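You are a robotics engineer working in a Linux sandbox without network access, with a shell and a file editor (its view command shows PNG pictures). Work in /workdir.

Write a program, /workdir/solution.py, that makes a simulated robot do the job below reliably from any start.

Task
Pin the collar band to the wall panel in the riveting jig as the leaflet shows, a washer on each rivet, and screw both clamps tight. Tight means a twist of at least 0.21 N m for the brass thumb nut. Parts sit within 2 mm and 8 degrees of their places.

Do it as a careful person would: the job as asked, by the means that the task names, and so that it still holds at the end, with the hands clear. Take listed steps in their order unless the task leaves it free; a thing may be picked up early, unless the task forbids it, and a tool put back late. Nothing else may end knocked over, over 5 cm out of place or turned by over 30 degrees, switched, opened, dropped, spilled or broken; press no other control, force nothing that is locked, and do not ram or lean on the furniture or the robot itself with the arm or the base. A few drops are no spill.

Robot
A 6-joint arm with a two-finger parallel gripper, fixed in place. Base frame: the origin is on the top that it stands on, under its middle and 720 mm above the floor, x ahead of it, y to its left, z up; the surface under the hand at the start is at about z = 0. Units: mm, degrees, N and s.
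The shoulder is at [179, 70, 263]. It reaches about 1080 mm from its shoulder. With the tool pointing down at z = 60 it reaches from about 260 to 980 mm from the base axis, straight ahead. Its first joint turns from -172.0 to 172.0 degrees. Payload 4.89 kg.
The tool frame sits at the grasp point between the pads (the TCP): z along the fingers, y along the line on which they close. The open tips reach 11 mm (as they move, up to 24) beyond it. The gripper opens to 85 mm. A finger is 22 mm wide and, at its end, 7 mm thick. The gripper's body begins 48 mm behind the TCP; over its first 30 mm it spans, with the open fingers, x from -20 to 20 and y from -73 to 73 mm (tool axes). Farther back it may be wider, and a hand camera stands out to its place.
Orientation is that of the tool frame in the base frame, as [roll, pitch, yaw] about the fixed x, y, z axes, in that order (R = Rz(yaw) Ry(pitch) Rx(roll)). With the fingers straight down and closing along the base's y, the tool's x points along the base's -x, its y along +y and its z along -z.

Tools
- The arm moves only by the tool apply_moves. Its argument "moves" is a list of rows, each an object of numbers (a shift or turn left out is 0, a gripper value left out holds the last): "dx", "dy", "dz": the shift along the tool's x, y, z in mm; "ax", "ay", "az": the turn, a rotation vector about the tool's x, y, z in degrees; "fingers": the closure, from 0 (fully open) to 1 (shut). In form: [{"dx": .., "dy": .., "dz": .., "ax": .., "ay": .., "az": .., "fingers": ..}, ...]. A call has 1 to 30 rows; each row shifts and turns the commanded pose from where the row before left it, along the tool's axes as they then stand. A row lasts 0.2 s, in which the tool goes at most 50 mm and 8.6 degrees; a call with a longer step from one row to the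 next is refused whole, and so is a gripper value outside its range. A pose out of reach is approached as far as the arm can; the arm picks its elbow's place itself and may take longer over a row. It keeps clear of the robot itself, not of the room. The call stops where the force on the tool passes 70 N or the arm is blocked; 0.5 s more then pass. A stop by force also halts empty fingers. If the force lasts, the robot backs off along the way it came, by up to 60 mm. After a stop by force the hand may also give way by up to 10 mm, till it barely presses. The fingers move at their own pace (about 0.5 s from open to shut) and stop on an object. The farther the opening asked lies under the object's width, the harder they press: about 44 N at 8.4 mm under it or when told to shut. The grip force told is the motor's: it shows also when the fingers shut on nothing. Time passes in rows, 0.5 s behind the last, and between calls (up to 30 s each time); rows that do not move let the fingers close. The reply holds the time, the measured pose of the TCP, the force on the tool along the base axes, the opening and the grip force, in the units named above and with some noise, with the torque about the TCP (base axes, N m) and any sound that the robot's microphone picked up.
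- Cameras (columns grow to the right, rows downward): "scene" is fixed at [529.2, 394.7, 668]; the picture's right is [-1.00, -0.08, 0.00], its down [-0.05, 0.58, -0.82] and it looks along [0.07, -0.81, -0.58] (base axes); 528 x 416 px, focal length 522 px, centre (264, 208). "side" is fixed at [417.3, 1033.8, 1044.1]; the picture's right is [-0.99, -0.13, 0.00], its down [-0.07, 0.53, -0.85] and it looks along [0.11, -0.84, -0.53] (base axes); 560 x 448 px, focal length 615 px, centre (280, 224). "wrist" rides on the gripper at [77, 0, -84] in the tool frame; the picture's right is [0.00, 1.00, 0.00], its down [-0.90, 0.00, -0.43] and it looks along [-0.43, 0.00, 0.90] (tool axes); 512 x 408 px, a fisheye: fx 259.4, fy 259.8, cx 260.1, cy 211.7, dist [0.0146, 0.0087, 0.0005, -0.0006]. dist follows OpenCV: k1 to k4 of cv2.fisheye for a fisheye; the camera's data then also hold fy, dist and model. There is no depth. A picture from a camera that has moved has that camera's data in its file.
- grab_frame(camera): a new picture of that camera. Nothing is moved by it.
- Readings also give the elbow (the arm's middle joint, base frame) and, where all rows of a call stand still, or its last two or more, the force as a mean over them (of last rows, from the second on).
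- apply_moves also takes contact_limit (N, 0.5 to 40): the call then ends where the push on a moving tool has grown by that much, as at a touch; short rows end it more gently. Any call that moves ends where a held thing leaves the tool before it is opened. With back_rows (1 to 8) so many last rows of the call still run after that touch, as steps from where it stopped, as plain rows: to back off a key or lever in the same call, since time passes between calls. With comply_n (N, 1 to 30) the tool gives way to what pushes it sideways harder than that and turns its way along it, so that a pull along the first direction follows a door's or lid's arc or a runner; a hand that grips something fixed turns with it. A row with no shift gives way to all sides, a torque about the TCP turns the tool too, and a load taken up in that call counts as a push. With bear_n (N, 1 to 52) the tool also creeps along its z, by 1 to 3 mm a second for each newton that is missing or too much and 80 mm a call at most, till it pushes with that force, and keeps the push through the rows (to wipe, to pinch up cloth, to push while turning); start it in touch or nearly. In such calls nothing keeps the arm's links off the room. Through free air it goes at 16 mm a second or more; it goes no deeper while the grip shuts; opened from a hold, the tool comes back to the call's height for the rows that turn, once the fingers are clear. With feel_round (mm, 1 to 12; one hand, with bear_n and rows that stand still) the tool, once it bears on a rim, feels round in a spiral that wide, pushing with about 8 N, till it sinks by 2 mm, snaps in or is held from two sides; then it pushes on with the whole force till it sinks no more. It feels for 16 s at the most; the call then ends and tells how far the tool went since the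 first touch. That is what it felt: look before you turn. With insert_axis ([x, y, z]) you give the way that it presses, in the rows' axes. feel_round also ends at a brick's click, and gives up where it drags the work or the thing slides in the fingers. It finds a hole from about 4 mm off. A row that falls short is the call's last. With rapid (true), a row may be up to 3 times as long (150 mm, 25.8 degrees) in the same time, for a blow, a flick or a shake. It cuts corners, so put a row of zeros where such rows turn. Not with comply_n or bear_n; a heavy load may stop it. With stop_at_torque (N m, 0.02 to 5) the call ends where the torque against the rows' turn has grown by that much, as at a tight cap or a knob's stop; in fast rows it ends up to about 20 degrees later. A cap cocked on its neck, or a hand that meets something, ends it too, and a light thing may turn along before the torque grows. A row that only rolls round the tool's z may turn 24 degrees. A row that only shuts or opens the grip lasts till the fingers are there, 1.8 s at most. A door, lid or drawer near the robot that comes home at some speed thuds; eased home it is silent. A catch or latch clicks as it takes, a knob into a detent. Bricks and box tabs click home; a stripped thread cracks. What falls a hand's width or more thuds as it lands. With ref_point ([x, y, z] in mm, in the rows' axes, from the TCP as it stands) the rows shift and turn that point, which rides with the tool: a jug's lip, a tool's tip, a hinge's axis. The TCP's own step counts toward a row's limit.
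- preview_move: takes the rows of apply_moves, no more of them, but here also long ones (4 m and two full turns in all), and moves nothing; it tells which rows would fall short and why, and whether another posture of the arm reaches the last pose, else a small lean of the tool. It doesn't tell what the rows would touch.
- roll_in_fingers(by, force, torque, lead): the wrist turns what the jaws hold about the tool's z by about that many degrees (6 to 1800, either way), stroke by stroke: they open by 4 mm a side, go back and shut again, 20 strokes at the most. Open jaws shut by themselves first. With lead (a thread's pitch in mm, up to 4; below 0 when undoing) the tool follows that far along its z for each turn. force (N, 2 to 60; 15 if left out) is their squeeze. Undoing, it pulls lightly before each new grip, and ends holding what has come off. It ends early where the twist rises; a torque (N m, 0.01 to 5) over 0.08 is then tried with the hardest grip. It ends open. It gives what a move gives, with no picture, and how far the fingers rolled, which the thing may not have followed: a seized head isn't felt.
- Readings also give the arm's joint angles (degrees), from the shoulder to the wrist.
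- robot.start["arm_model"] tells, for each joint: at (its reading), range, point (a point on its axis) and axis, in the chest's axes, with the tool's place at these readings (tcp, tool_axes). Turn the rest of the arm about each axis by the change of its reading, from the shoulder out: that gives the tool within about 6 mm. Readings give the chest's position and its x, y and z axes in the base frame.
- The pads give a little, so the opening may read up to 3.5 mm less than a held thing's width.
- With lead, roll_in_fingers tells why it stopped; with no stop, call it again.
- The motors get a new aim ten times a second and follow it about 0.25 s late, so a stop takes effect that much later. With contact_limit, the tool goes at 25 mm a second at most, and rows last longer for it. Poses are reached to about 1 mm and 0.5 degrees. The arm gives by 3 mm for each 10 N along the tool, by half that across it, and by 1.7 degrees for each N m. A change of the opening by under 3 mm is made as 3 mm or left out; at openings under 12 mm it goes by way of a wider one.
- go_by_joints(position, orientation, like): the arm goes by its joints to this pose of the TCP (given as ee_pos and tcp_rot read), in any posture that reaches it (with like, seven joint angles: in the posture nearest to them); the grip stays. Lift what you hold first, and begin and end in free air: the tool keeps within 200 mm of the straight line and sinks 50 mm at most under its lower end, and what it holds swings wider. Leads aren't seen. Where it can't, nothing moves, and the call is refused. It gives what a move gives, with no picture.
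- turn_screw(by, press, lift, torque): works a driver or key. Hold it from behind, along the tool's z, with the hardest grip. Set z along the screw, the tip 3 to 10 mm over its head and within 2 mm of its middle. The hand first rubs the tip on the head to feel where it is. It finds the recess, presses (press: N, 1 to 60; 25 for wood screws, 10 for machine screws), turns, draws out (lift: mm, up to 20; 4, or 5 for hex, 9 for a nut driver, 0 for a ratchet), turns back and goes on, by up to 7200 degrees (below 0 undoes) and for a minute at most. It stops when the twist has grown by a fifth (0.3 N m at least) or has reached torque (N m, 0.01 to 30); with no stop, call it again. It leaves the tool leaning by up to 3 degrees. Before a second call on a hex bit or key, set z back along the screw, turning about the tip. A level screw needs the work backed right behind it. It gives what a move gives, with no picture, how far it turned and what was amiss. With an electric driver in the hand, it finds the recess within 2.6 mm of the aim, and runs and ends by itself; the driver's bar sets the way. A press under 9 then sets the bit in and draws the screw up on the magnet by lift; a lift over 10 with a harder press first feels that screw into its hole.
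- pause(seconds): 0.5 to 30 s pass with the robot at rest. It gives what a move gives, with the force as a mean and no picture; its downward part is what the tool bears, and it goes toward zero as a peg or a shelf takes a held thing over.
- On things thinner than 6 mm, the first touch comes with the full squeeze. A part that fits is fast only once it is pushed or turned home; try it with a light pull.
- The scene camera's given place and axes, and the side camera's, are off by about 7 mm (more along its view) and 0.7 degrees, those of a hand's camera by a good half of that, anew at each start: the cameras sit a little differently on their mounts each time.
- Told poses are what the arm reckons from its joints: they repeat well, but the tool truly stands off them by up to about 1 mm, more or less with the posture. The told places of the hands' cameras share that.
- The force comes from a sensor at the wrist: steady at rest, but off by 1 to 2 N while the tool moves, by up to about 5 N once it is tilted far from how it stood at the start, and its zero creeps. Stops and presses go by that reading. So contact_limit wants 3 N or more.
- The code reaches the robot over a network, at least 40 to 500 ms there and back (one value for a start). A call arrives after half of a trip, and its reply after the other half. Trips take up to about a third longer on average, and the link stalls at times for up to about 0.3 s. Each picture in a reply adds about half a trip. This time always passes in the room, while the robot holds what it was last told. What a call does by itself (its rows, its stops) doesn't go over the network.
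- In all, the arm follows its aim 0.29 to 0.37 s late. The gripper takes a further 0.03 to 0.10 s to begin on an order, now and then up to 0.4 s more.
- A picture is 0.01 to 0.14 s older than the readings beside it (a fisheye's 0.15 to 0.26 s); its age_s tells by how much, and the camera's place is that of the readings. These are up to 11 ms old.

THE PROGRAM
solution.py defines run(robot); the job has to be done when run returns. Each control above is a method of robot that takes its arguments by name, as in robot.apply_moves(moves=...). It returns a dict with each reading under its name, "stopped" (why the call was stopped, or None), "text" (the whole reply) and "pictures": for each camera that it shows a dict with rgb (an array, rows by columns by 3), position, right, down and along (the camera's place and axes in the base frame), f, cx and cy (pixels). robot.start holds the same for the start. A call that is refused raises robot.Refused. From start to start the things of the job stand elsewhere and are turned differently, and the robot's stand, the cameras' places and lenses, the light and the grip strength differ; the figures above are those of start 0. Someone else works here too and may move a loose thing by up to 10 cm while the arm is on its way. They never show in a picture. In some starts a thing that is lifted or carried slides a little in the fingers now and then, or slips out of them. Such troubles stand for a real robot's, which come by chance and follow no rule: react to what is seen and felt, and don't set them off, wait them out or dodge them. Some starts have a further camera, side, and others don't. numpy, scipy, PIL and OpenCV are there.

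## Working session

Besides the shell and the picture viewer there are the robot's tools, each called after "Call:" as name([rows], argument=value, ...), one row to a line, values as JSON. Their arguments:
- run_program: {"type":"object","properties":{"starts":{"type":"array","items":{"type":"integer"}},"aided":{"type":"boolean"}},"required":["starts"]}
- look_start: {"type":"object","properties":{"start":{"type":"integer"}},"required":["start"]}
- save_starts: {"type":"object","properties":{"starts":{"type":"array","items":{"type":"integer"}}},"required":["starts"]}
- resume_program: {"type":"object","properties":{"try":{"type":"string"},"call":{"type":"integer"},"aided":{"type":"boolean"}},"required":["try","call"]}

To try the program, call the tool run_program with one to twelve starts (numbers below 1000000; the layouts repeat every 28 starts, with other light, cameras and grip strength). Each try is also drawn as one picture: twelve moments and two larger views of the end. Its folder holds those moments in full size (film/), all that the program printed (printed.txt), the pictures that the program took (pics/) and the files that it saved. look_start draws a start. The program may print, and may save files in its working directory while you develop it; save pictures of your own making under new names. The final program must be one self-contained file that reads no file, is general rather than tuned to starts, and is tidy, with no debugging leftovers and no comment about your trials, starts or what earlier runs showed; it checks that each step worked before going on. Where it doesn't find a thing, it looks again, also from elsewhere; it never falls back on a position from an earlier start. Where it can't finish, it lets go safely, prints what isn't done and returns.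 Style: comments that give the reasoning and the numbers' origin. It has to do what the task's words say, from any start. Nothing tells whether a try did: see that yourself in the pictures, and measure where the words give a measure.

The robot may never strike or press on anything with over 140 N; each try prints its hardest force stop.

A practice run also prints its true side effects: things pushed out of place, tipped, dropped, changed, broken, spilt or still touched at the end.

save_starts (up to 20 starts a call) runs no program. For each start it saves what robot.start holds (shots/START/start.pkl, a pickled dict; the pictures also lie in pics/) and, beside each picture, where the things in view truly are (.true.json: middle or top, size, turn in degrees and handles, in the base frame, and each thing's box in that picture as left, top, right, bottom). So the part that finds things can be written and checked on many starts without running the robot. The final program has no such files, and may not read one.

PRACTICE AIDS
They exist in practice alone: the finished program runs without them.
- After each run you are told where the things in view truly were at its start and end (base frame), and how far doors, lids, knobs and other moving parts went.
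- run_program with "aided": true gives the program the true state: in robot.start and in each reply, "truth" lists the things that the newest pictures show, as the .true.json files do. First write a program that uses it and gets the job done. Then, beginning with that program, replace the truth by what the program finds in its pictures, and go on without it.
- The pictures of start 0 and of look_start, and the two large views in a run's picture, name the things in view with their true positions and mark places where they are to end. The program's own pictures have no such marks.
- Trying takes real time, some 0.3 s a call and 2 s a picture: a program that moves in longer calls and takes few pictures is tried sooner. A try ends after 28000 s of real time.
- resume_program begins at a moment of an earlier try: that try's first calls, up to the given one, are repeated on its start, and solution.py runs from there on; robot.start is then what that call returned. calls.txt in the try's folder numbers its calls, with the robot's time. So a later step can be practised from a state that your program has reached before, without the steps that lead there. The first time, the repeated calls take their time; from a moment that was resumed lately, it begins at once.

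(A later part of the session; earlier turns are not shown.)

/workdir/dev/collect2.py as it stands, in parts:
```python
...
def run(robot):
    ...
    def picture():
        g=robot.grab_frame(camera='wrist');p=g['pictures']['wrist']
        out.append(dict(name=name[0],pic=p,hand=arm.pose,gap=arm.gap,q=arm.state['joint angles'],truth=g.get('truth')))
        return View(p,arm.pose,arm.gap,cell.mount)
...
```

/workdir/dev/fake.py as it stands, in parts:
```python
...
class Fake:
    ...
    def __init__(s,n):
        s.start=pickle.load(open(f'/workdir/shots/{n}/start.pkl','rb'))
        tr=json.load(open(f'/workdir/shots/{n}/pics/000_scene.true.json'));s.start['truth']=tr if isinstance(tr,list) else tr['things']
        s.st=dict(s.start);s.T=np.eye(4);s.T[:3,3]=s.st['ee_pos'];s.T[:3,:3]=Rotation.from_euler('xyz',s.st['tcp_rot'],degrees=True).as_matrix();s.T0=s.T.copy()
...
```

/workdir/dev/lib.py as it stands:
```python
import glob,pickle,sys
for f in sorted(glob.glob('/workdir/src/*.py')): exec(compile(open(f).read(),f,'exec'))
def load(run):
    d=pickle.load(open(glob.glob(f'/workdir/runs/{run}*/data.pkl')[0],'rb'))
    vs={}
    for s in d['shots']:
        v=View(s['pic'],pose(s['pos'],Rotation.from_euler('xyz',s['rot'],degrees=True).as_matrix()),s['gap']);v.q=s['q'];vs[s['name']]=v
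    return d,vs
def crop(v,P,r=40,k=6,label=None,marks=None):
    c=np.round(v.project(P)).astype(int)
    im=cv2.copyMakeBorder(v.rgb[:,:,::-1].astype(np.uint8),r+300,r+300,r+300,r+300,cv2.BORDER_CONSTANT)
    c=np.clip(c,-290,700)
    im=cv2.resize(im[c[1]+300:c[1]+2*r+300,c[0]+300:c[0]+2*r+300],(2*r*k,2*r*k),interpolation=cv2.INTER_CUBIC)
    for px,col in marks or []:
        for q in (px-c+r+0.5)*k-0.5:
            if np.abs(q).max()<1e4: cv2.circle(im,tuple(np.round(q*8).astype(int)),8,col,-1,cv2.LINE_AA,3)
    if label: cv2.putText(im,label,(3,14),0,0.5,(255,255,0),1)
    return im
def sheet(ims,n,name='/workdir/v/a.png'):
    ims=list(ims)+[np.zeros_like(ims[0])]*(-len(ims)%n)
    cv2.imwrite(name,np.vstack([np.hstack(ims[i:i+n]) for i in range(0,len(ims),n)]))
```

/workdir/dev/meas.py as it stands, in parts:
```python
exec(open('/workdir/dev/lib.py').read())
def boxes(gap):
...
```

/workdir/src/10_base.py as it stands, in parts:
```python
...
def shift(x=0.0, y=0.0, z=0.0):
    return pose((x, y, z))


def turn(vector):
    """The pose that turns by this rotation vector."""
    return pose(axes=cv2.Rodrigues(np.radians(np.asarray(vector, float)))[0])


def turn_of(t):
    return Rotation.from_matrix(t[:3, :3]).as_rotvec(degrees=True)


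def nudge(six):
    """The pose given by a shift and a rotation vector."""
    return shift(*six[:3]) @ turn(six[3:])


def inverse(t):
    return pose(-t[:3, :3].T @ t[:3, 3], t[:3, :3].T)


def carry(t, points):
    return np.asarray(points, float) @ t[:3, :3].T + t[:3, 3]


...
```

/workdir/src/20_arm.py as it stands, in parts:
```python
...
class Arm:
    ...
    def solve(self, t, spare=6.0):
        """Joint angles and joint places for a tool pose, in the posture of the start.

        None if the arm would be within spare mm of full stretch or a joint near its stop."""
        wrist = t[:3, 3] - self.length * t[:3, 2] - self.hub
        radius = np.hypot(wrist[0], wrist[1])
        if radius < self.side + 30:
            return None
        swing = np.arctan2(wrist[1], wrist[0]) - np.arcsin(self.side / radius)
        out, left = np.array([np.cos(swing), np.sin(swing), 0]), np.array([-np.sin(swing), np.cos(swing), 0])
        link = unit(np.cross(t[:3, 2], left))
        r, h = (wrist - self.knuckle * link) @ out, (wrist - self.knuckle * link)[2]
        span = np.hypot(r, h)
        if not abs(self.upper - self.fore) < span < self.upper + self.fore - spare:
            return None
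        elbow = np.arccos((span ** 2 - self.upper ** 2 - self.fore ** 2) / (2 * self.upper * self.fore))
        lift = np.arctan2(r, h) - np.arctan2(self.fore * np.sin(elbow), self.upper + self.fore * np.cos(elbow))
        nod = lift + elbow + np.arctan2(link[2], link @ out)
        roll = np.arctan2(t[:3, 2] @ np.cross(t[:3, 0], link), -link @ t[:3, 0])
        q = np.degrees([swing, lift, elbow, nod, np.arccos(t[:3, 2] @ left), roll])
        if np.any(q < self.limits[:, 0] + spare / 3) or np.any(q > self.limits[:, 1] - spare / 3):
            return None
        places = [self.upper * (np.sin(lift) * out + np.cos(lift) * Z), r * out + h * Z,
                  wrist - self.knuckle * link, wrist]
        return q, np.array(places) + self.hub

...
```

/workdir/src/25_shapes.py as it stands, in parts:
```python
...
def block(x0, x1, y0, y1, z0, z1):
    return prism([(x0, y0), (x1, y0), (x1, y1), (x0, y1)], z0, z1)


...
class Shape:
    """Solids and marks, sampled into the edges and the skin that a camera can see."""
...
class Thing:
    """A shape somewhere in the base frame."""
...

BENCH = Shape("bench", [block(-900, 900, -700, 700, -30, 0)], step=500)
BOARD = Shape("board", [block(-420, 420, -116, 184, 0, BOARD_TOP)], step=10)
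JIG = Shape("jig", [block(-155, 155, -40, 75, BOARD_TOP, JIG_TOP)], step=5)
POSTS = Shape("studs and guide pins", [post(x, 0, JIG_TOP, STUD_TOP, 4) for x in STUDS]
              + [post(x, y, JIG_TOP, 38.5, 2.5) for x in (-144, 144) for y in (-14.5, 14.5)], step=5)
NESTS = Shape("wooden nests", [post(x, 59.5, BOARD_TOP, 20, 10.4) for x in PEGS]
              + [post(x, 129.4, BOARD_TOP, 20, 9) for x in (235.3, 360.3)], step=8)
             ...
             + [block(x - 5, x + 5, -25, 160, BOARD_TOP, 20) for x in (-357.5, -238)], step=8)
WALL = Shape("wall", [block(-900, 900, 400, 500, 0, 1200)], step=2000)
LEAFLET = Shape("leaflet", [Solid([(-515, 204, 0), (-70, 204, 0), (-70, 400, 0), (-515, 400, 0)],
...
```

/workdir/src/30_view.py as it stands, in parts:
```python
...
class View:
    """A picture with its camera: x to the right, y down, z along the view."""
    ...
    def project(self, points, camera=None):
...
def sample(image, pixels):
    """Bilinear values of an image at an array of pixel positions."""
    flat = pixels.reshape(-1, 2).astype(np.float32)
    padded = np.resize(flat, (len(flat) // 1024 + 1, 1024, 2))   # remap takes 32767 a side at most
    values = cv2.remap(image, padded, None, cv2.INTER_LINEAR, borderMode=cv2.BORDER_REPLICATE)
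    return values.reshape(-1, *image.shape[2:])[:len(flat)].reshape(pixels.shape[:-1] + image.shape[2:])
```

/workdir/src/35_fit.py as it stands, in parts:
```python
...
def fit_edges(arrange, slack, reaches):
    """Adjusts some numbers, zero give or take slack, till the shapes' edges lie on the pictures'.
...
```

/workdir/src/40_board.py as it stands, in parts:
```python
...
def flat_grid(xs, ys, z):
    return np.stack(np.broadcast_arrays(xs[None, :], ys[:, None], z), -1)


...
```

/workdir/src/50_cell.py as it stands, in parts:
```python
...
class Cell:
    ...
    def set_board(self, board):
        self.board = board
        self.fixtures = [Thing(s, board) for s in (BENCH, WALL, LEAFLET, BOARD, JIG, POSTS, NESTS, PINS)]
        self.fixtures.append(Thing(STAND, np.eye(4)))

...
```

View /workdir/runs/009_start3/film.png

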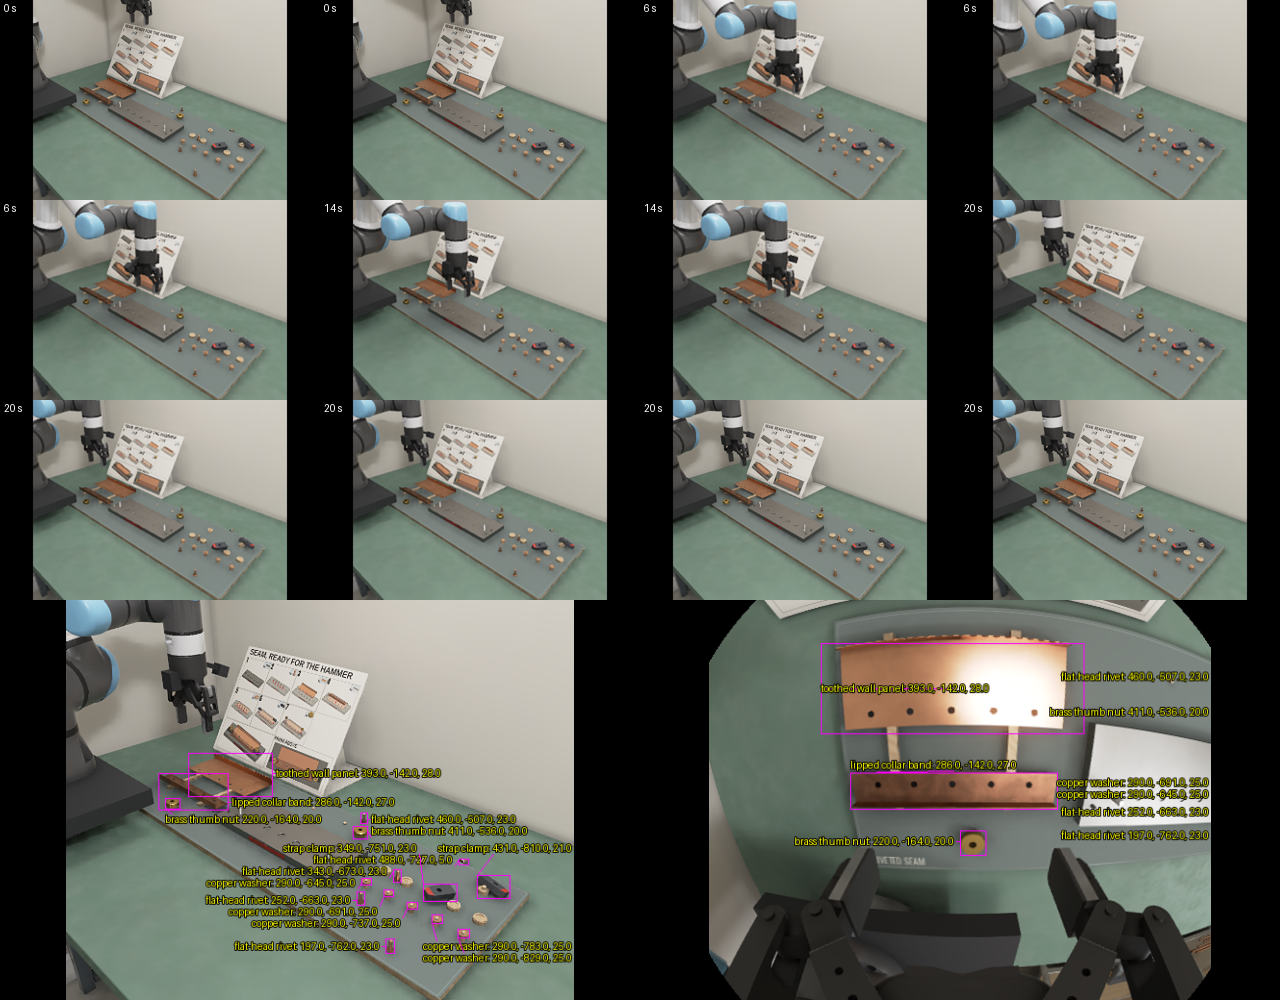

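```bash
cd /workdir && python3 -c "
import pickle,numpy as np
for n in (3,22):
  d=pickle.load(open(f'runs/009_start{n}/data.pkl','rb'))
  for s in d['shots']: print(s['name'],np.round(s['hand'][:3,3]),s['q'],s['truth'] and len(s['truth']))
"; ls runs/009_start3/film; cat runs/009_start3/calls.txt | tail -3
```

```text
cal [ 305. -430.  318.] [-76.1, 0.8, 0.0, 108.2, 108.9, 90.0, -76.3] 16
cal [ 322. -437.  149.] [-74.3, 16.1, 0.0, 119.4, 135.5, 90.0, -74.5] 16
cal [ 300. -461.  149.] [-77.5, 17.1, 0.0, 118.1, 135.4, 89.9, 12.7] 16
cal [ 278. -438.  149.] [-79.3, 13.8, 0.0, 122.7, 136.5, 90.3, 100.2] 16
survey [ 340. -139.  184.] [-51.8, -17.1, 0.0, 145.5, 128.5, 89.9, 127.7] 16
cal [ 294. -430.  318.] [-77.3, 0.1, 0.0, 109.0, 109.1, 90.0, -77.4] 16
cal [ 324. -442.  150.] [-74.3, 16.5, 0.0, 118.8, 135.4, 90.0, -74.4] 16
cal [ 302. -464.  150.] [-77.4, 17.5, 0.0, 117.4, 134.9, 90.0, 12.8] 16
cal [ 280. -442.  149.] [-79.4, 14.3, 0.0, 121.9, 135.9, 89.8, 100.4] 16
survey [ 341. -139.  182.] [-51.4, -16.5, 0.0, 145.5, 129.1, 90.3, 128.0] 16
00_0s.png
01_0s.png
02_6s.png
03_6s.png
04_6s.png
05_14s.png
06_14s.png
07_20s.png
08_20s.png
09_20s.png
10_20s.png
11_20s.png
9 17.4 s apply_moves
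10 17.5 s grab_frame
11 19.7 s apply_moves
```

```bash
cd /workdir && cat > tmp.py <<'E'
exec(open('dev/lib.py').read())
import json
ims=[]
for n,c in ((3,'side'),(9,'side'),(12,'side'),(20,'side'),(24,'side'),(0,'scene'),(27,'side'),(2,'side'),(7,'side')):
    d=pickle.load(open(f'shots/{n}/start.pkl','rb'));v=View(d['pictures'][c])
    tr=json.load(open(f'shots/{n}/pics/000_scene.true.json'));tr=tr if isinstance(tr,list) else tr['things']
    p=[t for t in tr if 'panel' in t['name']][0];B=shift(*p['centre'][:2])@turn(Z*p['yaw'])@shift(297,-107.7)
    G=flat_grid(np.arange(-1000,1000,4.),np.arange(700,-700,-4.),0.)
    px=v.project(carry(B,G));im=(sample(v.rgb,px)*(sample(v.open,px)>.5)[...,None])[...,::-1].astype(np.uint8).copy()
    for x in range(-900,1000,100):
        for y in range(-600,700,100): cv2.circle(im,(int((x+1000)/4),int((700-y)/4)),2 if x%500==0 and y%500==0 else 1,(0,255,255),-1)
    h=carry(inverse(B),(60,0,0));cv2.circle(im,(int((h[0]+1000)/4),int((700-h[1])/4)),8,(0,0,255),1)
    cv2.putText(im,str(n),(3,14),0,.5,(255,255,0),1);ims.append(im)
sheet(ims,3)
E
python3 tmp.py
```

```text
(no output)
```

View /workdir/v/a.png

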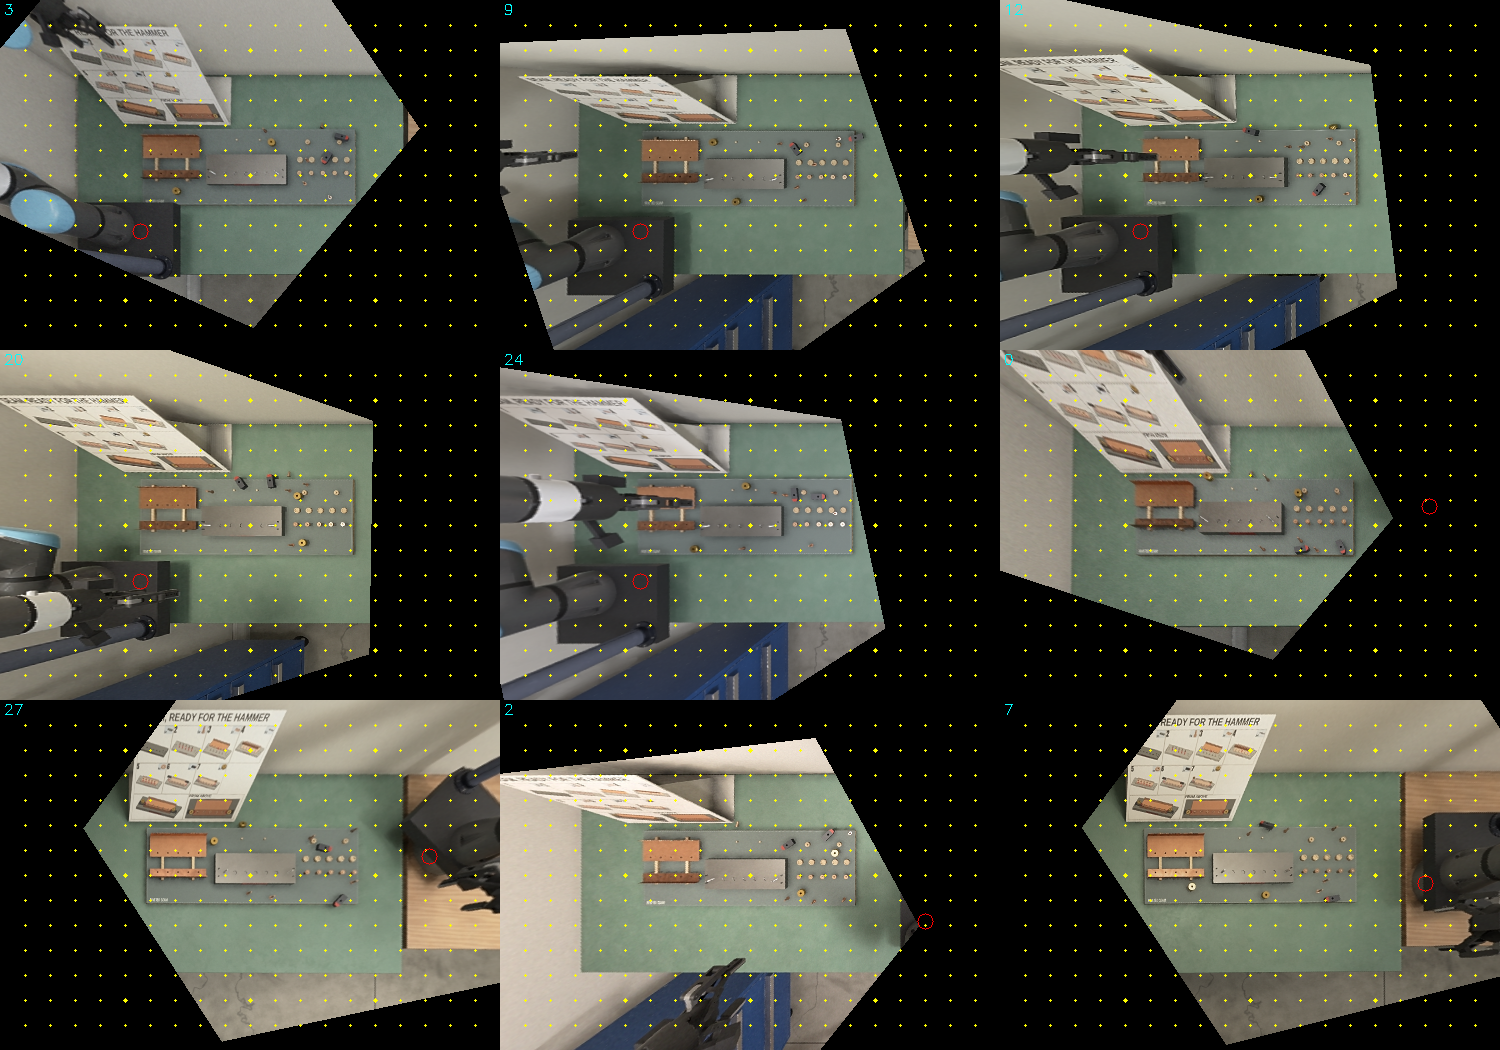

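```bash
cd /workdir && python3 - <<'E'
p='src/20_arm.py';s=open(p).read()
s=s.replace('''        places = [self.upper * (np.sin(lift) * out + np.cos(lift) * Z), r * out + h * Z,
                  wrist - self.knuckle * link, wrist]
''','''        crook = self.upper * (np.sin(lift) * out + np.cos(lift) * Z)   # the upper arm runs 150 mm beside it
        places = [crook + 150 * left, crook, r * out + h * Z, wrist - self.knuckle * link, wrist]
''')
open(p,'w').write(s)
p='src/25_shapes.py';s=open(p).read()
s=s.replace('''WALL = Shape("wall", [block(-900, 900, 400, 500, 0, 1200)], step=2000)''','''WALLS = Shape("walls", [block(-900, 1800, 400, 900, 0, 1500), block(-1200, -685, -900, 900, 0, 1500)], step=2000)''')
s=s.replace('block(-900, 900, -700, 700, -30, 0)','block(-700, 1200, -400, 400, -30, 0)')
open(p,'w').write(s)
p='src/50_cell.py';s=open(p).read()
s=s.replace('WALL,','WALLS,')
open(p,'w').write(s)
E
cat src/*.py dev/collect2.py > solution.py; cat > tmp.py <<'E'
exec(open('solution.py').read())
exec(open('dev/fake.py').read())
import os;os.chdir('/tmp')
for n in (3,22,16,7,21):
    r=Fake(n)
    p=[t for t in r.start['truth'] if 'panel' in t['name']][0]
    B=shift(*p['centre'][:2])@turn(Z*p['yaw'])@shift(297,-107.7)
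    search_board=lambda *a:B
    Cell.calibrate=lambda *a:[0]
    run(r)
E
python3 tmp.py
```

```text
board [0. 0. 0.] 0.0 mount [0. 0. 0.] [0. 0. 0.] [0] 12.600000000000001
done 72.19999999999992 2 34
board [0. 0. 0.] 0.0 mount [0. 0. 0.] [0. 0. 0.] [0] 11.4
done 72.79999999999991 2 34
board [0. 0. 0.] 0.0 mount [0. 0. 0.] [0. 0. 0.] [0] 12.000000000000004
done 71.79999999999991 2 34
board [0. 0. 0.] 0.0 mount [0. 0. 0.] [0. 0. 0.] [0] 18.800000000000004
done 73.1999999999999 2 34
board [0. 0. 0.] 0.0 mount [0. 0. 0.] [0. 0. 0.] [0] 13.400000000000002
done 72.99999999999993 2 34
```

Call:
run_program(starts=[3,22,6,8,21,12,1,17], aided=true)

```text
start 3: the program ran to its end; ended at 88 s after 68 calls; force stops 0; side effects: none; picture: runs/010_start3/film.png
truly, at the start (base frame, mm): toothed wall panel middle [393.0, -142.0, 28.0], turned -90.0 degrees; lipped collar band middle [286.0, -142.0, 27.0], turned -90.0 degrees; flat-head rivet middle [252.0, -663.0, 23.0], turned 95.0 degrees; copper washer middle [290.0, -645.0, 25.0], turned -90.0 degrees; flat-head rivet middle [460.0, -507.0, 23.0], turned 146.0 degrees; copper washer middle [290.0, -691.0, 25.0], turned -90.0 degrees; flat-head rivet middle [343.0, -673.0, 23.0], turned 52.0 degrees; copper washer middle [290.0, -737.0, 25.0], turned -90.0 degrees; flat-head rivet middle [488.0, -727.0, 5.0], turned -128.0 degrees; copper washer middle [290.0, -783.0, 25.0], turned -90.0 degrees; flat-head rivet middle [197.0, -762.0, 23.0], turned -20.0 degrees; copper washer middle [290.0, -829.0, 25.0], turned -90.0 degrees; strap clamp middle [431.0, -810.0, 21.0], turned 76.0 degrees; strap clamp middle [349.0, -751.0, 23.0], turned -27.0 degrees; brass thumb nut middle [220.0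, -164.0, 20.0], turned -127.0 degrees; brass thumb nut middle [411.0, -536.0, 20.0], turned -158.0 degrees
truly, at the end (base frame, mm): toothed wall panel middle [393.0, -142.0, 28.0], turned -90.0 degrees; lipped collar band middle [286.0, -142.0, 27.0], turned -90.0 degrees; flat-head rivet middle [252.0, -663.0, 23.0], turned 95.0 degrees; copper washer middle [290.0, -645.0, 25.0], turned -90.0 degrees; flat-head rivet middle [460.0, -507.0, 23.0], turned 146.0 degrees; copper washer middle [290.0, -691.0, 25.0], turned -90.0 degrees; flat-head rivet middle [343.0, -673.0, 23.0], turned 52.0 degrees; copper washer middle [290.0, -737.0, 25.0], turned -90.0 degrees; flat-head rivet middle [488.0, -727.0, 5.0], turned -128.0 degrees; copper washer middle [290.0, -783.0, 25.0], turned -90.0 degrees; flat-head rivet middle [197.0, -762.0, 23.0], turned -20.0 degrees; copper washer middle [290.0, -829.0, 25.0], turned -90.0 degrees; strap clamp middle [431.0, -810.0, 21.0], turned 76.0 degrees; strap clamp middle [349.0, -751.0, 23.0], turned -27.0 degrees; brass thumb nut middle [220.0, -164.0, 20.0], turned -127.0 degrees; brass thumb nut middle [411.0, -536.0, 20.0], turned -158.0 degrees
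board [ 0.2 -0.3  0. ] 0.24 mount [1.4 2.1 0.4] [ 0.1  -0.26  0.04] [1.   0.99 1.   1.  ] 14.6
done 87.2 116 34

start 22: the program ran to its end; ended at 94 s after 68 calls; force stops 0; side effects: none; picture: runs/010_start22/film.png
truly, at the start (base frame, mm): toothed wall panel middle [393.0, -142.0, 28.0], turned -90.0 degrees; lipped collar band middle [286.0, -142.0, 27.0], turned -90.0 degrees; flat-head rivet middle [186.0, -613.0, 23.0], turned -80.0 degrees; copper washer middle [290.0, -645.0, 25.0], turned -90.0 degrees; flat-head rivet middle [224.0, -440.0, 23.0], turned -149.0 degrees; copper washer middle [290.0, -691.0, 25.0], turned -90.0 degrees; flat-head rivet middle [209.0, -884.0, 5.0], turned 7.0 degrees; copper washer middle [290.0, -737.0, 25.0], turned -90.0 degrees; flat-head rivet middle [219.0, -807.0, 23.0], turned -16.0 degrees; copper washer middle [290.0, -783.0, 25.0], turned -90.0 degrees; flat-head rivet middle [196.0, -545.0, 23.0], turned -8.0 degrees; copper washer middle [290.0, -829.0, 25.0], turned -90.0 degrees; strap clamp middle [420.0, -765.0, 22.0], turned -107.0 degrees; strap clamp middle [440.0, -847.0, 18.0], turned -147.0 degrees; brass thumb nut middle [203.0, -244.0, 20.0], turned -37.0 degrees; brass thumb nut middle [462.0, -618.0, 20.0], turned -24.0 degrees
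truly, at the end (base frame, mm): toothed wall panel middle [393.0, -142.0, 28.0], turned -90.0 degrees; lipped collar band middle [286.0, -142.0, 27.0], turned -90.0 degrees; flat-head rivet middle [186.0, -613.0, 23.0], turned -80.0 degrees; copper washer middle [290.0, -645.0, 25.0], turned -90.0 degrees; flat-head rivet middle [224.0, -440.0, 23.0], turned -149.0 degrees; copper washer middle [290.0, -691.0, 25.0], turned -90.0 degrees; flat-head rivet middle [209.0, -884.0, 5.0], turned 7.0 degrees; copper washer middle [290.0, -737.0, 25.0], turned -90.0 degrees; flat-head rivet middle [219.0, -807.0, 23.0], turned -16.0 degrees; copper washer middle [290.0, -783.0, 25.0], turned -90.0 degrees; flat-head rivet middle [196.0, -545.0, 23.0], turned -8.0 degrees; copper washer middle [290.0, -829.0, 25.0], turned -90.0 degrees; strap clamp middle [420.0, -765.0, 22.0], turned -107.0 degrees; strap clamp middle [440.0, -847.0, 18.0], turned -147.0 degrees; brass thumb nut middle [203.0, -244.0, 20.0], turned -37.0 degrees; brass thumb nut middle [462.0, -618.0, 20.0], turned -24.0 degrees
board [1.1 0.3 0. ] -0.22 mount [-0.8 -0.4  2.8] [0.03 0.09 0.66] [0.96 0.97 1.   1.  ] 14.0
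done 92.9 124 34

start 6: the program ran to its end; ended at 95 s after 68 calls; force stops 0; side effects: none; picture: runs/010_start6/film.png
truly, at the start (base frame, mm): toothed wall panel middle [1058.0, -193.0, 28.0], turned 180.0 degrees; lipped collar band middle [1058.0, -86.0, 27.0], turned 180.0 degrees; flat-head rivet middle [500.0, -141.0, 31.0], turned 7.0 degrees; copper washer middle [555.0, -90.0, 25.0], turned -180.0 degrees; flat-head rivet middle [655.0, 15.0, 23.0], turned -159.0 degrees; copper washer middle [509.0, -90.0, 25.0], turned -180.0 degrees; flat-head rivet middle [533.0, -38.0, 23.0], turned -41.0 degrees; copper washer middle [463.0, -90.0, 25.0], turned -180.0 degrees; flat-head rivet middle [552.0, -211.0, 17.0], turned -45.0 degrees; copper washer middle [417.0, -90.0, 25.0], turned -180.0 degrees; flat-head rivet middle [540.0, -2.0, 23.0], turned -15.0 degrees; copper washer middle [371.0, -90.0, 25.0], turned -180.0 degrees; strap clamp middle [591.0, -241.0, 18.0], turned -159.0 degrees; strap clamp middle [435.0, -231.0, 18.0], turned 62.0 degrees; brass thumb nut middle [776.0, -250.0, 20.0], turned 37.0 degrees; brass thumb nut middle [962.0, -18.0, 20.0], turned 155.0 degrees
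truly, at the end (base frame, mm): toothed wall panel middle [1058.0, -193.0, 28.0], turned 180.0 degrees; lipped collar band middle [1058.0, -86.0, 27.0], turned 180.0 degrees; flat-head rivet middle [500.0, -141.0, 31.0], turned 7.0 degrees; copper washer middle [555.0, -90.0, 25.0], turned -180.0 degrees; flat-head rivet middle [655.0, 15.0, 23.0], turned -159.0 degrees; copper washer middle [509.0, -90.0, 25.0], turned -180.0 degrees; flat-head rivet middle [533.0, -38.0, 23.0], turned -41.0 degrees; copper washer middle [463.0, -90.0, 25.0], turned -180.0 degrees; flat-head rivet middle [552.0, -211.0, 17.0], turned -45.0 degrees; copper washer middle [417.0, -90.0, 25.0], turned -180.0 degrees; flat-head rivet middle [540.0, -2.0, 23.0], turned -15.0 degrees; copper washer middle [371.0, -90.0, 25.0], turned -180.0 degrees; strap clamp middle [591.0, -241.0, 18.0], turned -159.0 degrees; strap clamp middle [435.0, -231.0, 18.0], turned 62.0 degrees; brass thumb nut middle [776.0, -250.0, 20.0], turned 37.0 degrees; brass thumb nut middle [962.0, -18.0, 20.0], turned 155.0 degrees
board [ 1.3 -0.5  0. ] -0.11 mount [-1.9  2.4  2.1] [ 0.24 -0.1   0.11] [1.   0.99 0.92 0.98] 16.1
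done 94.3 126 34

start 8: the program ran to its end; ended at 99 s after 68 calls; force stops 0; side effects: none; picture: runs/010_start8/film.png
truly, at the start (base frame, mm): toothed wall panel middle [754.0, -743.0, 28.0], turned 135.0 degrees; lipped collar band middle [829.0, -667.0, 27.0], turned 135.0 degrees; flat-head rivet middle [554.0, -268.0, 23.0], turned 155.0 degrees; copper washer middle [470.0, -314.0, 25.0], turned 135.0 degrees; flat-head rivet middle [250.0, -329.0, 23.0], turned 25.0 degrees; copper washer middle [438.0, -282.0, 25.0], turned 135.0 degrees; flat-head rivet middle [395.0, -504.0, 11.0], turned -120.0 degrees; copper washer middle [405.0, -249.0, 25.0], turned 135.0 degrees; flat-head rivet middle [447.0, -178.0, 23.0], turned 75.0 degrees; copper washer middle [373.0, -217.0, 25.0], turned 135.0 degrees; flat-head rivet middle [384.0, -471.0, 23.0], turned 12.0 degrees; copper washer middle [340.0, -184.0, 25.0], turned 135.0 degrees; strap clamp middle [309.0, -402.0, 17.0], turned 25.0 degrees; strap clamp middle [248.0, -244.0, 18.0], turned 72.0 degrees; brass thumb nut middle [814.0, -542.0, 20.0], turned -7.0 degrees; brass thumb nut middle [622.0, -338.0, 20.0], turned 58.0 degrees
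truly, at the end (base frame, mm): toothed wall panel middle [754.0, -743.0, 28.0], turned 135.0 degrees; lipped collar band middle [829.0, -667.0, 27.0], turned 135.0 degrees; flat-head rivet middle [554.0, -268.0, 23.0], turned 155.0 degrees; copper washer middle [470.0, -314.0, 25.0], turned 135.0 degrees; flat-head rivet middle [250.0, -329.0, 23.0], turned 25.0 degrees; copper washer middle [438.0, -282.0, 25.0], turned 135.0 degrees; flat-head rivet middle [395.0, -504.0, 11.0], turned -120.0 degrees; copper washer middle [405.0, -249.0, 25.0], turned 135.0 degrees; flat-head rivet middle [420.0, -131.0, 23.0], turned 74.0 degrees; copper washer middle [373.0, -217.0, 25.0], turned 135.0 degrees; flat-head rivet middle [384.0, -471.0, 23.0], turned 12.0 degrees; copper washer middle [340.0, -184.0, 25.0], turned 135.0 degrees; strap clamp middle [309.0, -402.0, 17.0], turned 25.0 degrees; strap clamp middle [248.0, -244.0, 18.0], turned 72.0 degrees; brass thumb nut middle [814.0, -542.0, 20.0], turned -7.0 degrees; brass thumb nut middle [622.0, -338.0, 20.0], turned 58.0 degrees
board [1.7 0.3 0. ] -0.1 mount [ 1.4 -0.5 -3. ] [ 0.14 -0.18  0.03] [0.96 1.   0.86 0.99] 16.0
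done 98.2 124 34

start 21: the program ran to its end; ended at 99 s after 68 calls; force stops 0; side effects: none; picture: runs/010_start21/film.png
truly, at the start (base frame, mm): toothed wall panel middle [1058.0, -293.0, 28.0], turned 180.0 degrees; lipped collar band middle [1058.0, -186.0, 27.0], turned 180.0 degrees; flat-head rivet middle [541.0, -106.0, 23.0], turned 130.0 degrees; copper washer middle [555.0, -190.0, 25.0], turned 180.0 degrees; flat-head rivet middle [553.0, -273.0, 23.0], turned 114.0 degrees; copper washer middle [509.0, -190.0, 25.0], turned 180.0 degrees; flat-head rivet middle [464.0, -344.0, 23.0], turned 34.0 degrees; copper washer middle [463.0, -190.0, 25.0], turned 180.0 degrees; flat-head rivet middle [386.0, -135.0, 23.0], turned -81.0 degrees; copper washer middle [417.0, -190.0, 25.0], turned 180.0 degrees; flat-head rivet middle [441.0, -94.0, 23.0], turned -100.0 degrees; copper washer middle [371.0, -190.0, 25.0], turned 180.0 degrees; strap clamp middle [363.0, -334.0, 18.0], turned -97.0 degrees; strap clamp middle [592.0, -384.0, 6.0], turned -8.0 degrees; brass thumb nut middle [1022.0, -106.0, 20.0], turned -124.0 degrees; brass thumb nut middle [780.0, -380.0, 13.0], turned -139.0 degrees
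truly, at the end (base frame, mm): toothed wall panel middle [1058.0, -293.0, 28.0], turned 180.0 degrees; lipped collar band middle [1058.0, -186.0, 27.0], turned 180.0 degrees; flat-head rivet middle [541.0, -106.0, 23.0], turned 130.0 degrees; copper washer middle [555.0, -190.0, 25.0], turned 180.0 degrees; flat-head rivet middle [553.0, -273.0, 23.0], turned 114.0 degrees; copper washer middle [509.0, -190.0, 25.0], turned 180.0 degrees; flat-head rivet middle [464.0, -344.0, 23.0], turned 34.0 degrees; copper washer middle [463.0, -190.0, 25.0], turned 180.0 degrees; flat-head rivet middle [386.0, -135.0, 23.0], turned -81.0 degrees; copper washer middle [417.0, -190.0, 25.0], turned 180.0 degrees; flat-head rivet middle [441.0, -94.0, 23.0], turned -100.0 degrees; copper washer middle [371.0, -190.0, 25.0], turned 180.0 degrees; strap clamp middle [363.0, -334.0, 18.0], turned -97.0 degrees; strap clamp middle [592.0, -384.0, 6.0], turned -8.0 degrees; brass thumb nut middle [1022.0, -106.0, 20.0], turned -124.0 degrees; brass thumb nut middle [780.0, -380.0, 13.0], turned -139.0 degrees
board [0.5 0.4 0. ] -0.24 mount [-2.8  1.8  1. ] [ 0.15 -0.12  0.23] [1.   1.   0.96 0.98] 16.6
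done 98.7 129 34

start 12: the program ran to its end; ended at 78 s after 68 calls; force stops 0; side effects: none; picture: runs/010_start12/film.png
truly, at the start (base frame, mm): toothed wall panel middle [393.0, -142.0, 28.0], turned -90.0 degrees; lipped collar band middle [286.0, -142.0, 27.0], turned -90.0 degrees; flat-head rivet middle [401.0, -654.0, 23.0], turned 77.0 degrees; copper washer middle [290.0, -645.0, 25.0], turned -90.0 degrees; flat-head rivet middle [217.0, -829.0, 23.0], turned 28.0 degrees; copper washer middle [290.0, -691.0, 25.0], turned -90.0 degrees; flat-head rivet middle [402.0, -602.0, 23.0], turned 80.0 degrees; copper washer middle [290.0, -737.0, 25.0], turned -90.0 degrees; flat-head rivet middle [432.0, -765.0, 23.0], turned -128.0 degrees; copper washer middle [290.0, -783.0, 25.0], turned -90.0 degrees; flat-head rivet middle [427.0, -855.0, 23.0], turned 149.0 degrees; copper washer middle [290.0, -829.0, 25.0], turned -90.0 degrees; strap clamp middle [463.0, -454.0, 18.0], turned -106.0 degrees; strap clamp middle [233.0, -719.0, 18.0], turned -40.0 degrees; brass thumb nut middle [199.0, -490.0, 20.0], turned 6.0 degrees; brass thumb nut middle [479.0, -774.0, 13.0], turned -63.0 degrees
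truly, at the end (base frame, mm): toothed wall panel middle [393.0, -142.0, 28.0], turned -90.0 degrees; lipped collar band middle [286.0, -142.0, 27.0], turned -90.0 degrees; flat-head rivet middle [401.0, -654.0, 23.0], turned 77.0 degrees; copper washer middle [290.0, -645.0, 25.0], turned -90.0 degrees; flat-head rivet middle [217.0, -829.0, 23.0], turned 28.0 degrees; copper washer middle [290.0, -691.0, 25.0], turned -90.0 degrees; flat-head rivet middle [402.0, -602.0, 23.0], turned 80.0 degrees; copper washer middle [290.0, -737.0, 25.0], turned -90.0 degrees; flat-head rivet middle [432.0, -765.0, 23.0], turned -128.0 degrees; copper washer middle [290.0, -783.0, 25.0], turned -90.0 degrees; flat-head rivet middle [427.0, -855.0, 23.0], turned 149.0 degrees; copper washer middle [290.0, -829.0, 25.0], turned -90.0 degrees; strap clamp middle [463.0, -454.0, 18.0], turned -106.0 degrees; strap clamp middle [233.0, -719.0, 18.0], turned -40.0 degrees; brass thumb nut middle [199.0, -490.0, 20.0], turned 6.0 degrees; brass thumb nut middle [479.0, -774.0, 13.0], turned -63.0 degrees
board [0.9 0.7 0. ] 0.23 mount [-1.8  0.4 -1.3] [0.11 0.26 0.11] [0.84 0.99 1.   1.  ] 12.4
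done 78.2 114 34

start 1: the program ran to its end; ended at 75 s after 68 calls; force stops 0; side effects: none; picture: runs/010_start1/film.png
truly, at the start (base frame, mm): toothed wall panel middle [754.0, -743.0, 28.0], turned 135.0 degrees; lipped collar band middle [829.0, -667.0, 27.0], turned 135.0 degrees; flat-head rivet middle [521.0, -214.0, 23.0], turned -149.0 degrees; copper washer middle [470.0, -314.0, 25.0], turned 135.0 degrees; flat-head rivet middle [260.0, -269.0, 23.0], turned -178.0 degrees; copper washer middle [438.0, -282.0, 25.0], turned 135.0 degrees; flat-head rivet middle [547.0, -532.0, 23.0], turned -56.0 degrees; copper washer middle [405.0, -249.0, 25.0], turned 135.0 degrees; flat-head rivet middle [472.0, -206.0, 23.0], turned -16.0 degrees; copper washer middle [373.0, -217.0, 25.0], turned 135.0 degrees; flat-head rivet middle [329.0, -292.0, 23.0], turned 72.0 degrees; copper washer middle [340.0, -184.0, 25.0], turned 135.0 degrees; strap clamp middle [420.0, -482.0, 18.0], turned 27.0 degrees; strap clamp middle [308.0, -209.0, 22.0], turned 145.0 degrees; brass thumb nut middle [485.0, -270.0, 20.0], turned 2.0 degrees; brass thumb nut middle [646.0, -358.0, 20.0], turned 63.0 degrees
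truly, at the end (base frame, mm): toothed wall panel middle [754.0, -743.0, 28.0], turned 135.0 degrees; lipped collar band middle [829.0, -667.0, 27.0], turned 135.0 degrees; flat-head rivet middle [521.0, -214.0, 23.0], turned -149.0 degrees; copper washer middle [470.0, -314.0, 25.0], turned 135.0 degrees; flat-head rivet middle [260.0, -269.0, 23.0], turned -178.0 degrees; copper washer middle [438.0, -282.0, 25.0], turned 135.0 degrees; flat-head rivet middle [547.0, -532.0, 23.0], turned -56.0 degrees; copper washer middle [405.0, -249.0, 25.0], turned 135.0 degrees; flat-head rivet middle [472.0, -206.0, 23.0], turned -16.0 degrees; copper washer middle [373.0, -217.0, 25.0], turned 135.0 degrees; flat-head rivet middle [329.0, -292.0, 23.0], turned 72.0 degrees; copper washer middle [340.0, -184.0, 25.0], turned 135.0 degrees; strap clamp middle [420.0, -482.0, 18.0], turned 27.0 degrees; strap clamp middle [308.0, -209.0, 22.0], turned 145.0 degrees; brass thumb nut middle [485.0, -270.0, 20.0], turned 2.0 degrees; brass thumb nut middle [646.0, -358.0, 20.0], turned 63.0 degrees
board [ 0.6 -0.   0. ] -0.22 mount [-3.3  5.1  0. ] [ 0.14 -0.12  0.57] [1.   1.   1.   0.99] 14.5
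done 75.1 109 34

start 17: the program ran to its end; ended at 101 s after 68 calls; force stops 0; side effects: none; picture: runs/010_start17/film.png
truly, at the start (base frame, mm): toothed wall panel middle [1058.0, -193.0, 28.0], turned 180.0 degrees; lipped collar band middle [1058.0, -86.0, 27.0], turned 180.0 degrees; flat-head rivet middle [543.0, -198.0, 23.0], turned 155.0 degrees; copper washer middle [555.0, -90.0, 25.0], turned 180.0 degrees; flat-head rivet middle [722.0, -296.0, 5.0], turned -171.0 degrees; copper washer middle [509.0, -90.0, 25.0], turned 180.0 degrees; flat-head rivet middle [633.0, -230.0, 23.0], turned 92.0 degrees; copper washer middle [463.0, -90.0, 25.0], turned 180.0 degrees; flat-head rivet middle [440.0, -42.0, 23.0], turned 174.0 degrees; copper washer middle [417.0, -90.0, 25.0], turned 180.0 degrees; flat-head rivet middle [538.0, -12.0, 23.0], turned -100.0 degrees; copper washer middle [371.0, -90.0, 25.0], turned 180.0 degrees; strap clamp middle [565.0, -285.0, 6.0], turned -174.0 degrees; strap clamp middle [449.0, 2.0, 18.0], turned 149.0 degrees; brass thumb nut middle [893.0, -8.0, 20.0], turned 11.0 degrees; brass thumb nut middle [855.0, -225.0, 20.0], turned -142.0 degrees
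truly, at the end (base frame, mm): toothed wall panel middle [1058.0, -193.0, 28.0], turned 180.0 degrees; lipped collar band middle [1058.0, -86.0, 27.0], turned 180.0 degrees; flat-head rivet middle [543.0, -198.0, 23.0], turned 155.0 degrees; copper washer middle [555.0, -90.0, 25.0], turned 180.0 degrees; copper washer middle [509.0, -90.0, 25.0], turned 180.0 degrees; flat-head rivet middle [633.0, -230.0, 23.0], turned 92.0 degrees; copper washer middle [463.0, -90.0, 25.0], turned 180.0 degrees; flat-head rivet middle [440.0, -42.0, 23.0], turned 174.0 degrees; copper washer middle [417.0, -90.0, 25.0], turned 180.0 degrees; flat-head rivet middle [538.0, -12.0, 23.0], turned -100.0 degrees; copper washer middle [371.0, -90.0, 25.0], turned 180.0 degrees; strap clamp middle [565.0, -285.0, 6.0], turned -174.0 degrees; strap clamp middle [449.0, 2.0, 18.0], turned 149.0 degrees; brass thumb nut middle [893.0, -8.0, 20.0], turned 11.0 degrees; brass thumb nut middle [855.0, -225.0, 20.0], turned -142.0 degrees; riveting jig middle [760.0, -102.0, 34.0], turned 180.0 degrees
board [ 1.4 -0.3  0. ] -0.2 mount [-0.5  2.3 -2. ] [0.08 0.37 0.24] [1.   1.   0.96 0.99] 16.9
done 99.8 130 34
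```

```bash
cd /workdir && cat >> dev/lib.py <<'E'
np.set_printoptions(suppress=True,linewidth=170)
DATA=['009_start0','009_start5']+['010_start%d'%n for n in (3,22,6,8,21,12,1,17)]
def load2(run):
    exec(open('/workdir/dev/fake.py').read(),globals())
    d=pickle.load(open(f'/workdir/runs/{run}/data.pkl','rb'))
    cell=Cell(Fake(int(run.split('start')[1].split('_')[0])%28));cell.set_board(d['board']);cell.mount=d['mount']
    vs=[]
    for s in d['shots']:
        v=View(s['pic'],s['hand'],s['gap'],d['mount']);v.name=s['name'];v.truth=s['truth'];vs.append(v)
    p=[t for t in d['truth'] if 'panel' in t['name']][0]
    d['B']=shift(*p['centre'][:2])@turn(Z*p['yaw'])@shift(297,-107.7)
    return d,cell,vs
E
cat > tmp.py <<'E'
exec(open('dev/lib.py').read())
import time
def calibrate(self,views,reaches,shapes):
    def arrange(n):
        things = [Thing(s, self.board @ nudge(n[:6])) for s in (JIG, BOARD, NESTS, POSTS)]
        return [(th, view, shift(*own) @ view.told @ self.mount @ nudge(n[6:12]), [o for o in things if o is not th])
                for view, own in zip(views, n[12:].reshape(-1, 3)) for th in things if th.shape in shapes]
    numbers, shares = fit_edges(arrange, [10, 10, 0, 0, 0, 3, 4, 4, 6, 0.5, 0.5, 0.5] + [0.3] * 3 * len(views), reaches)
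    return self.board @ nudge(numbers[:6]),self.mount @ nudge(numbers[6:12]),numbers[12:].reshape(-1,3),shares
for run in DATA:
    d,cell,vs=load2(run)
    for shapes,k in (((JIG,),12),((JIG,NESTS),12)):
        t=time.time()
        b,m,own,sh=calibrate(cell,vs[:k],(5,3,2,1.5),shapes)
        e=inverse(d['B'])@b
        print(run,len(shapes),np.round(e[:2,3],2),np.round(turn_of(e)[2],2),np.round(m[:3,3],2),np.round(turn_of(m),2),np.round(own.std(0),2),round(time.time()-t,1))
    if run==DATA[0]: sheet([cv2.resize(v.rgb[:,:,::-1].astype(np.uint8),(410,326),interpolation=cv2.INTER_AREA) for v in vs[:12]],4)
E
python3 tmp.py
```

```text
009_start0 1 [2.9  0.42] -0.01 [-2.53  5.66 -3.16] [-0.41 -0.06  0.11] [0.16 0.22 0.18] 0.2
009_start0 2 [2.79 0.46] 0.05 [-2.35  5.87 -3.2 ] [-0.36 -0.09  0.08] [0.12 0.21 0.25] 0.5
009_start5 1 [ 0.45 -0.43] 0.02 [ 2.43  3.71 -2.71] [-0.39  0.54  0.25] [0.18 0.09 0.11] 0.3
009_start5 2 [ 0.4  -0.36] 0.07 [ 2.48  4.07 -2.73] [-0.32  0.54  0.25] [0.21 0.15 0.18] 0.5
010_start3 1 [ 0.07 -0.2 ] 0.1 [1.81 1.87 0.27] [ 0.04 -0.36  0.18] [0.15 0.19 0.13] 0.2
010_start3 2 [-0.01 -0.18] 0.16 [2.   2.31 0.24] [ 0.13 -0.38  0.16] [0.2  0.19 0.19] 0.4
010_start22 1 [1.12 0.38] -0.04 [-1.17 -0.57  2.65] [0.   0.18 0.53] [0.21 0.11 0.09] 0.2
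010_start22 2 [1.09 0.41] 0.03 [-1.07 -0.19  2.71] [0.09 0.15 0.53] [0.24 0.13 0.09] 0.4
010_start6 1 [ 1.26 -0.36] -0.03 [-2.46  2.32  1.98] [ 0.23 -0.02  0.09] [0.15 0.15 0.12] 0.2
010_start6 2 [ 1.19 -0.31] 0.02 [-2.28  2.55  2.01] [ 0.28 -0.05  0.07] [0.19 0.18 0.16] 0.5
010_start8 1 [1.64 0.37] 0.01 [ 1.58 -0.62 -3.12] [ 0.13 -0.2  -0.08] [0.12 0.13 0.15] 0.3
010_start8 2 [1.55 0.43] 0.08 [ 1.67 -0.38 -3.14] [ 0.18 -0.21 -0.09] [0.13 0.18 0.17] 0.5
010_start21 1 [0.77 0.56] -0.02 [-3.04  2.28  1.1 ] [ 0.26 -0.02  0.02] [0.11 0.21 0.15] 0.2
010_start21 2 [0.72 0.62] 0.04 [-3.07  2.64  1.15] [ 0.34 -0.02  0.02] [0.13 0.26 0.2 ] 0.4
010_start12 1 [0.56 0.58] 0.04 [-1.39  1.36 -1.51] [0.26 0.12 0.26] [0.24 0.35 0.34] 0.2
010_start12 2 [0.63 0.6 ] 0.09 [-1.31  2.02 -1.29] [0.41 0.11 0.28] [0.25 0.42 0.38] 0.4
010_start1 1 [ 0.77 -0.19] 0.08 [-2.53  5.27  0.04] [ 0.15 -0.15  0.25] [0.4  0.47 0.15] 0.2
010_start1 2 [ 0.69 -0.03] 0.19 [-2.48  5.69 -0.09] [ 0.26 -0.14  0.21] [0.27 0.43 0.24] 0.5
010_start17 1 [ 1.53 -0.3 ] -0.04 [-0.88  2.26 -2.23] [0.06 0.48 0.1 ] [0.11 0.17 0.14] 0.2
010_start17 2 [ 1.44 -0.26] 0.02 [-0.65  2.58 -2.23] [0.12 0.44 0.09] [0.14 0.19 0.16] 0.5
```

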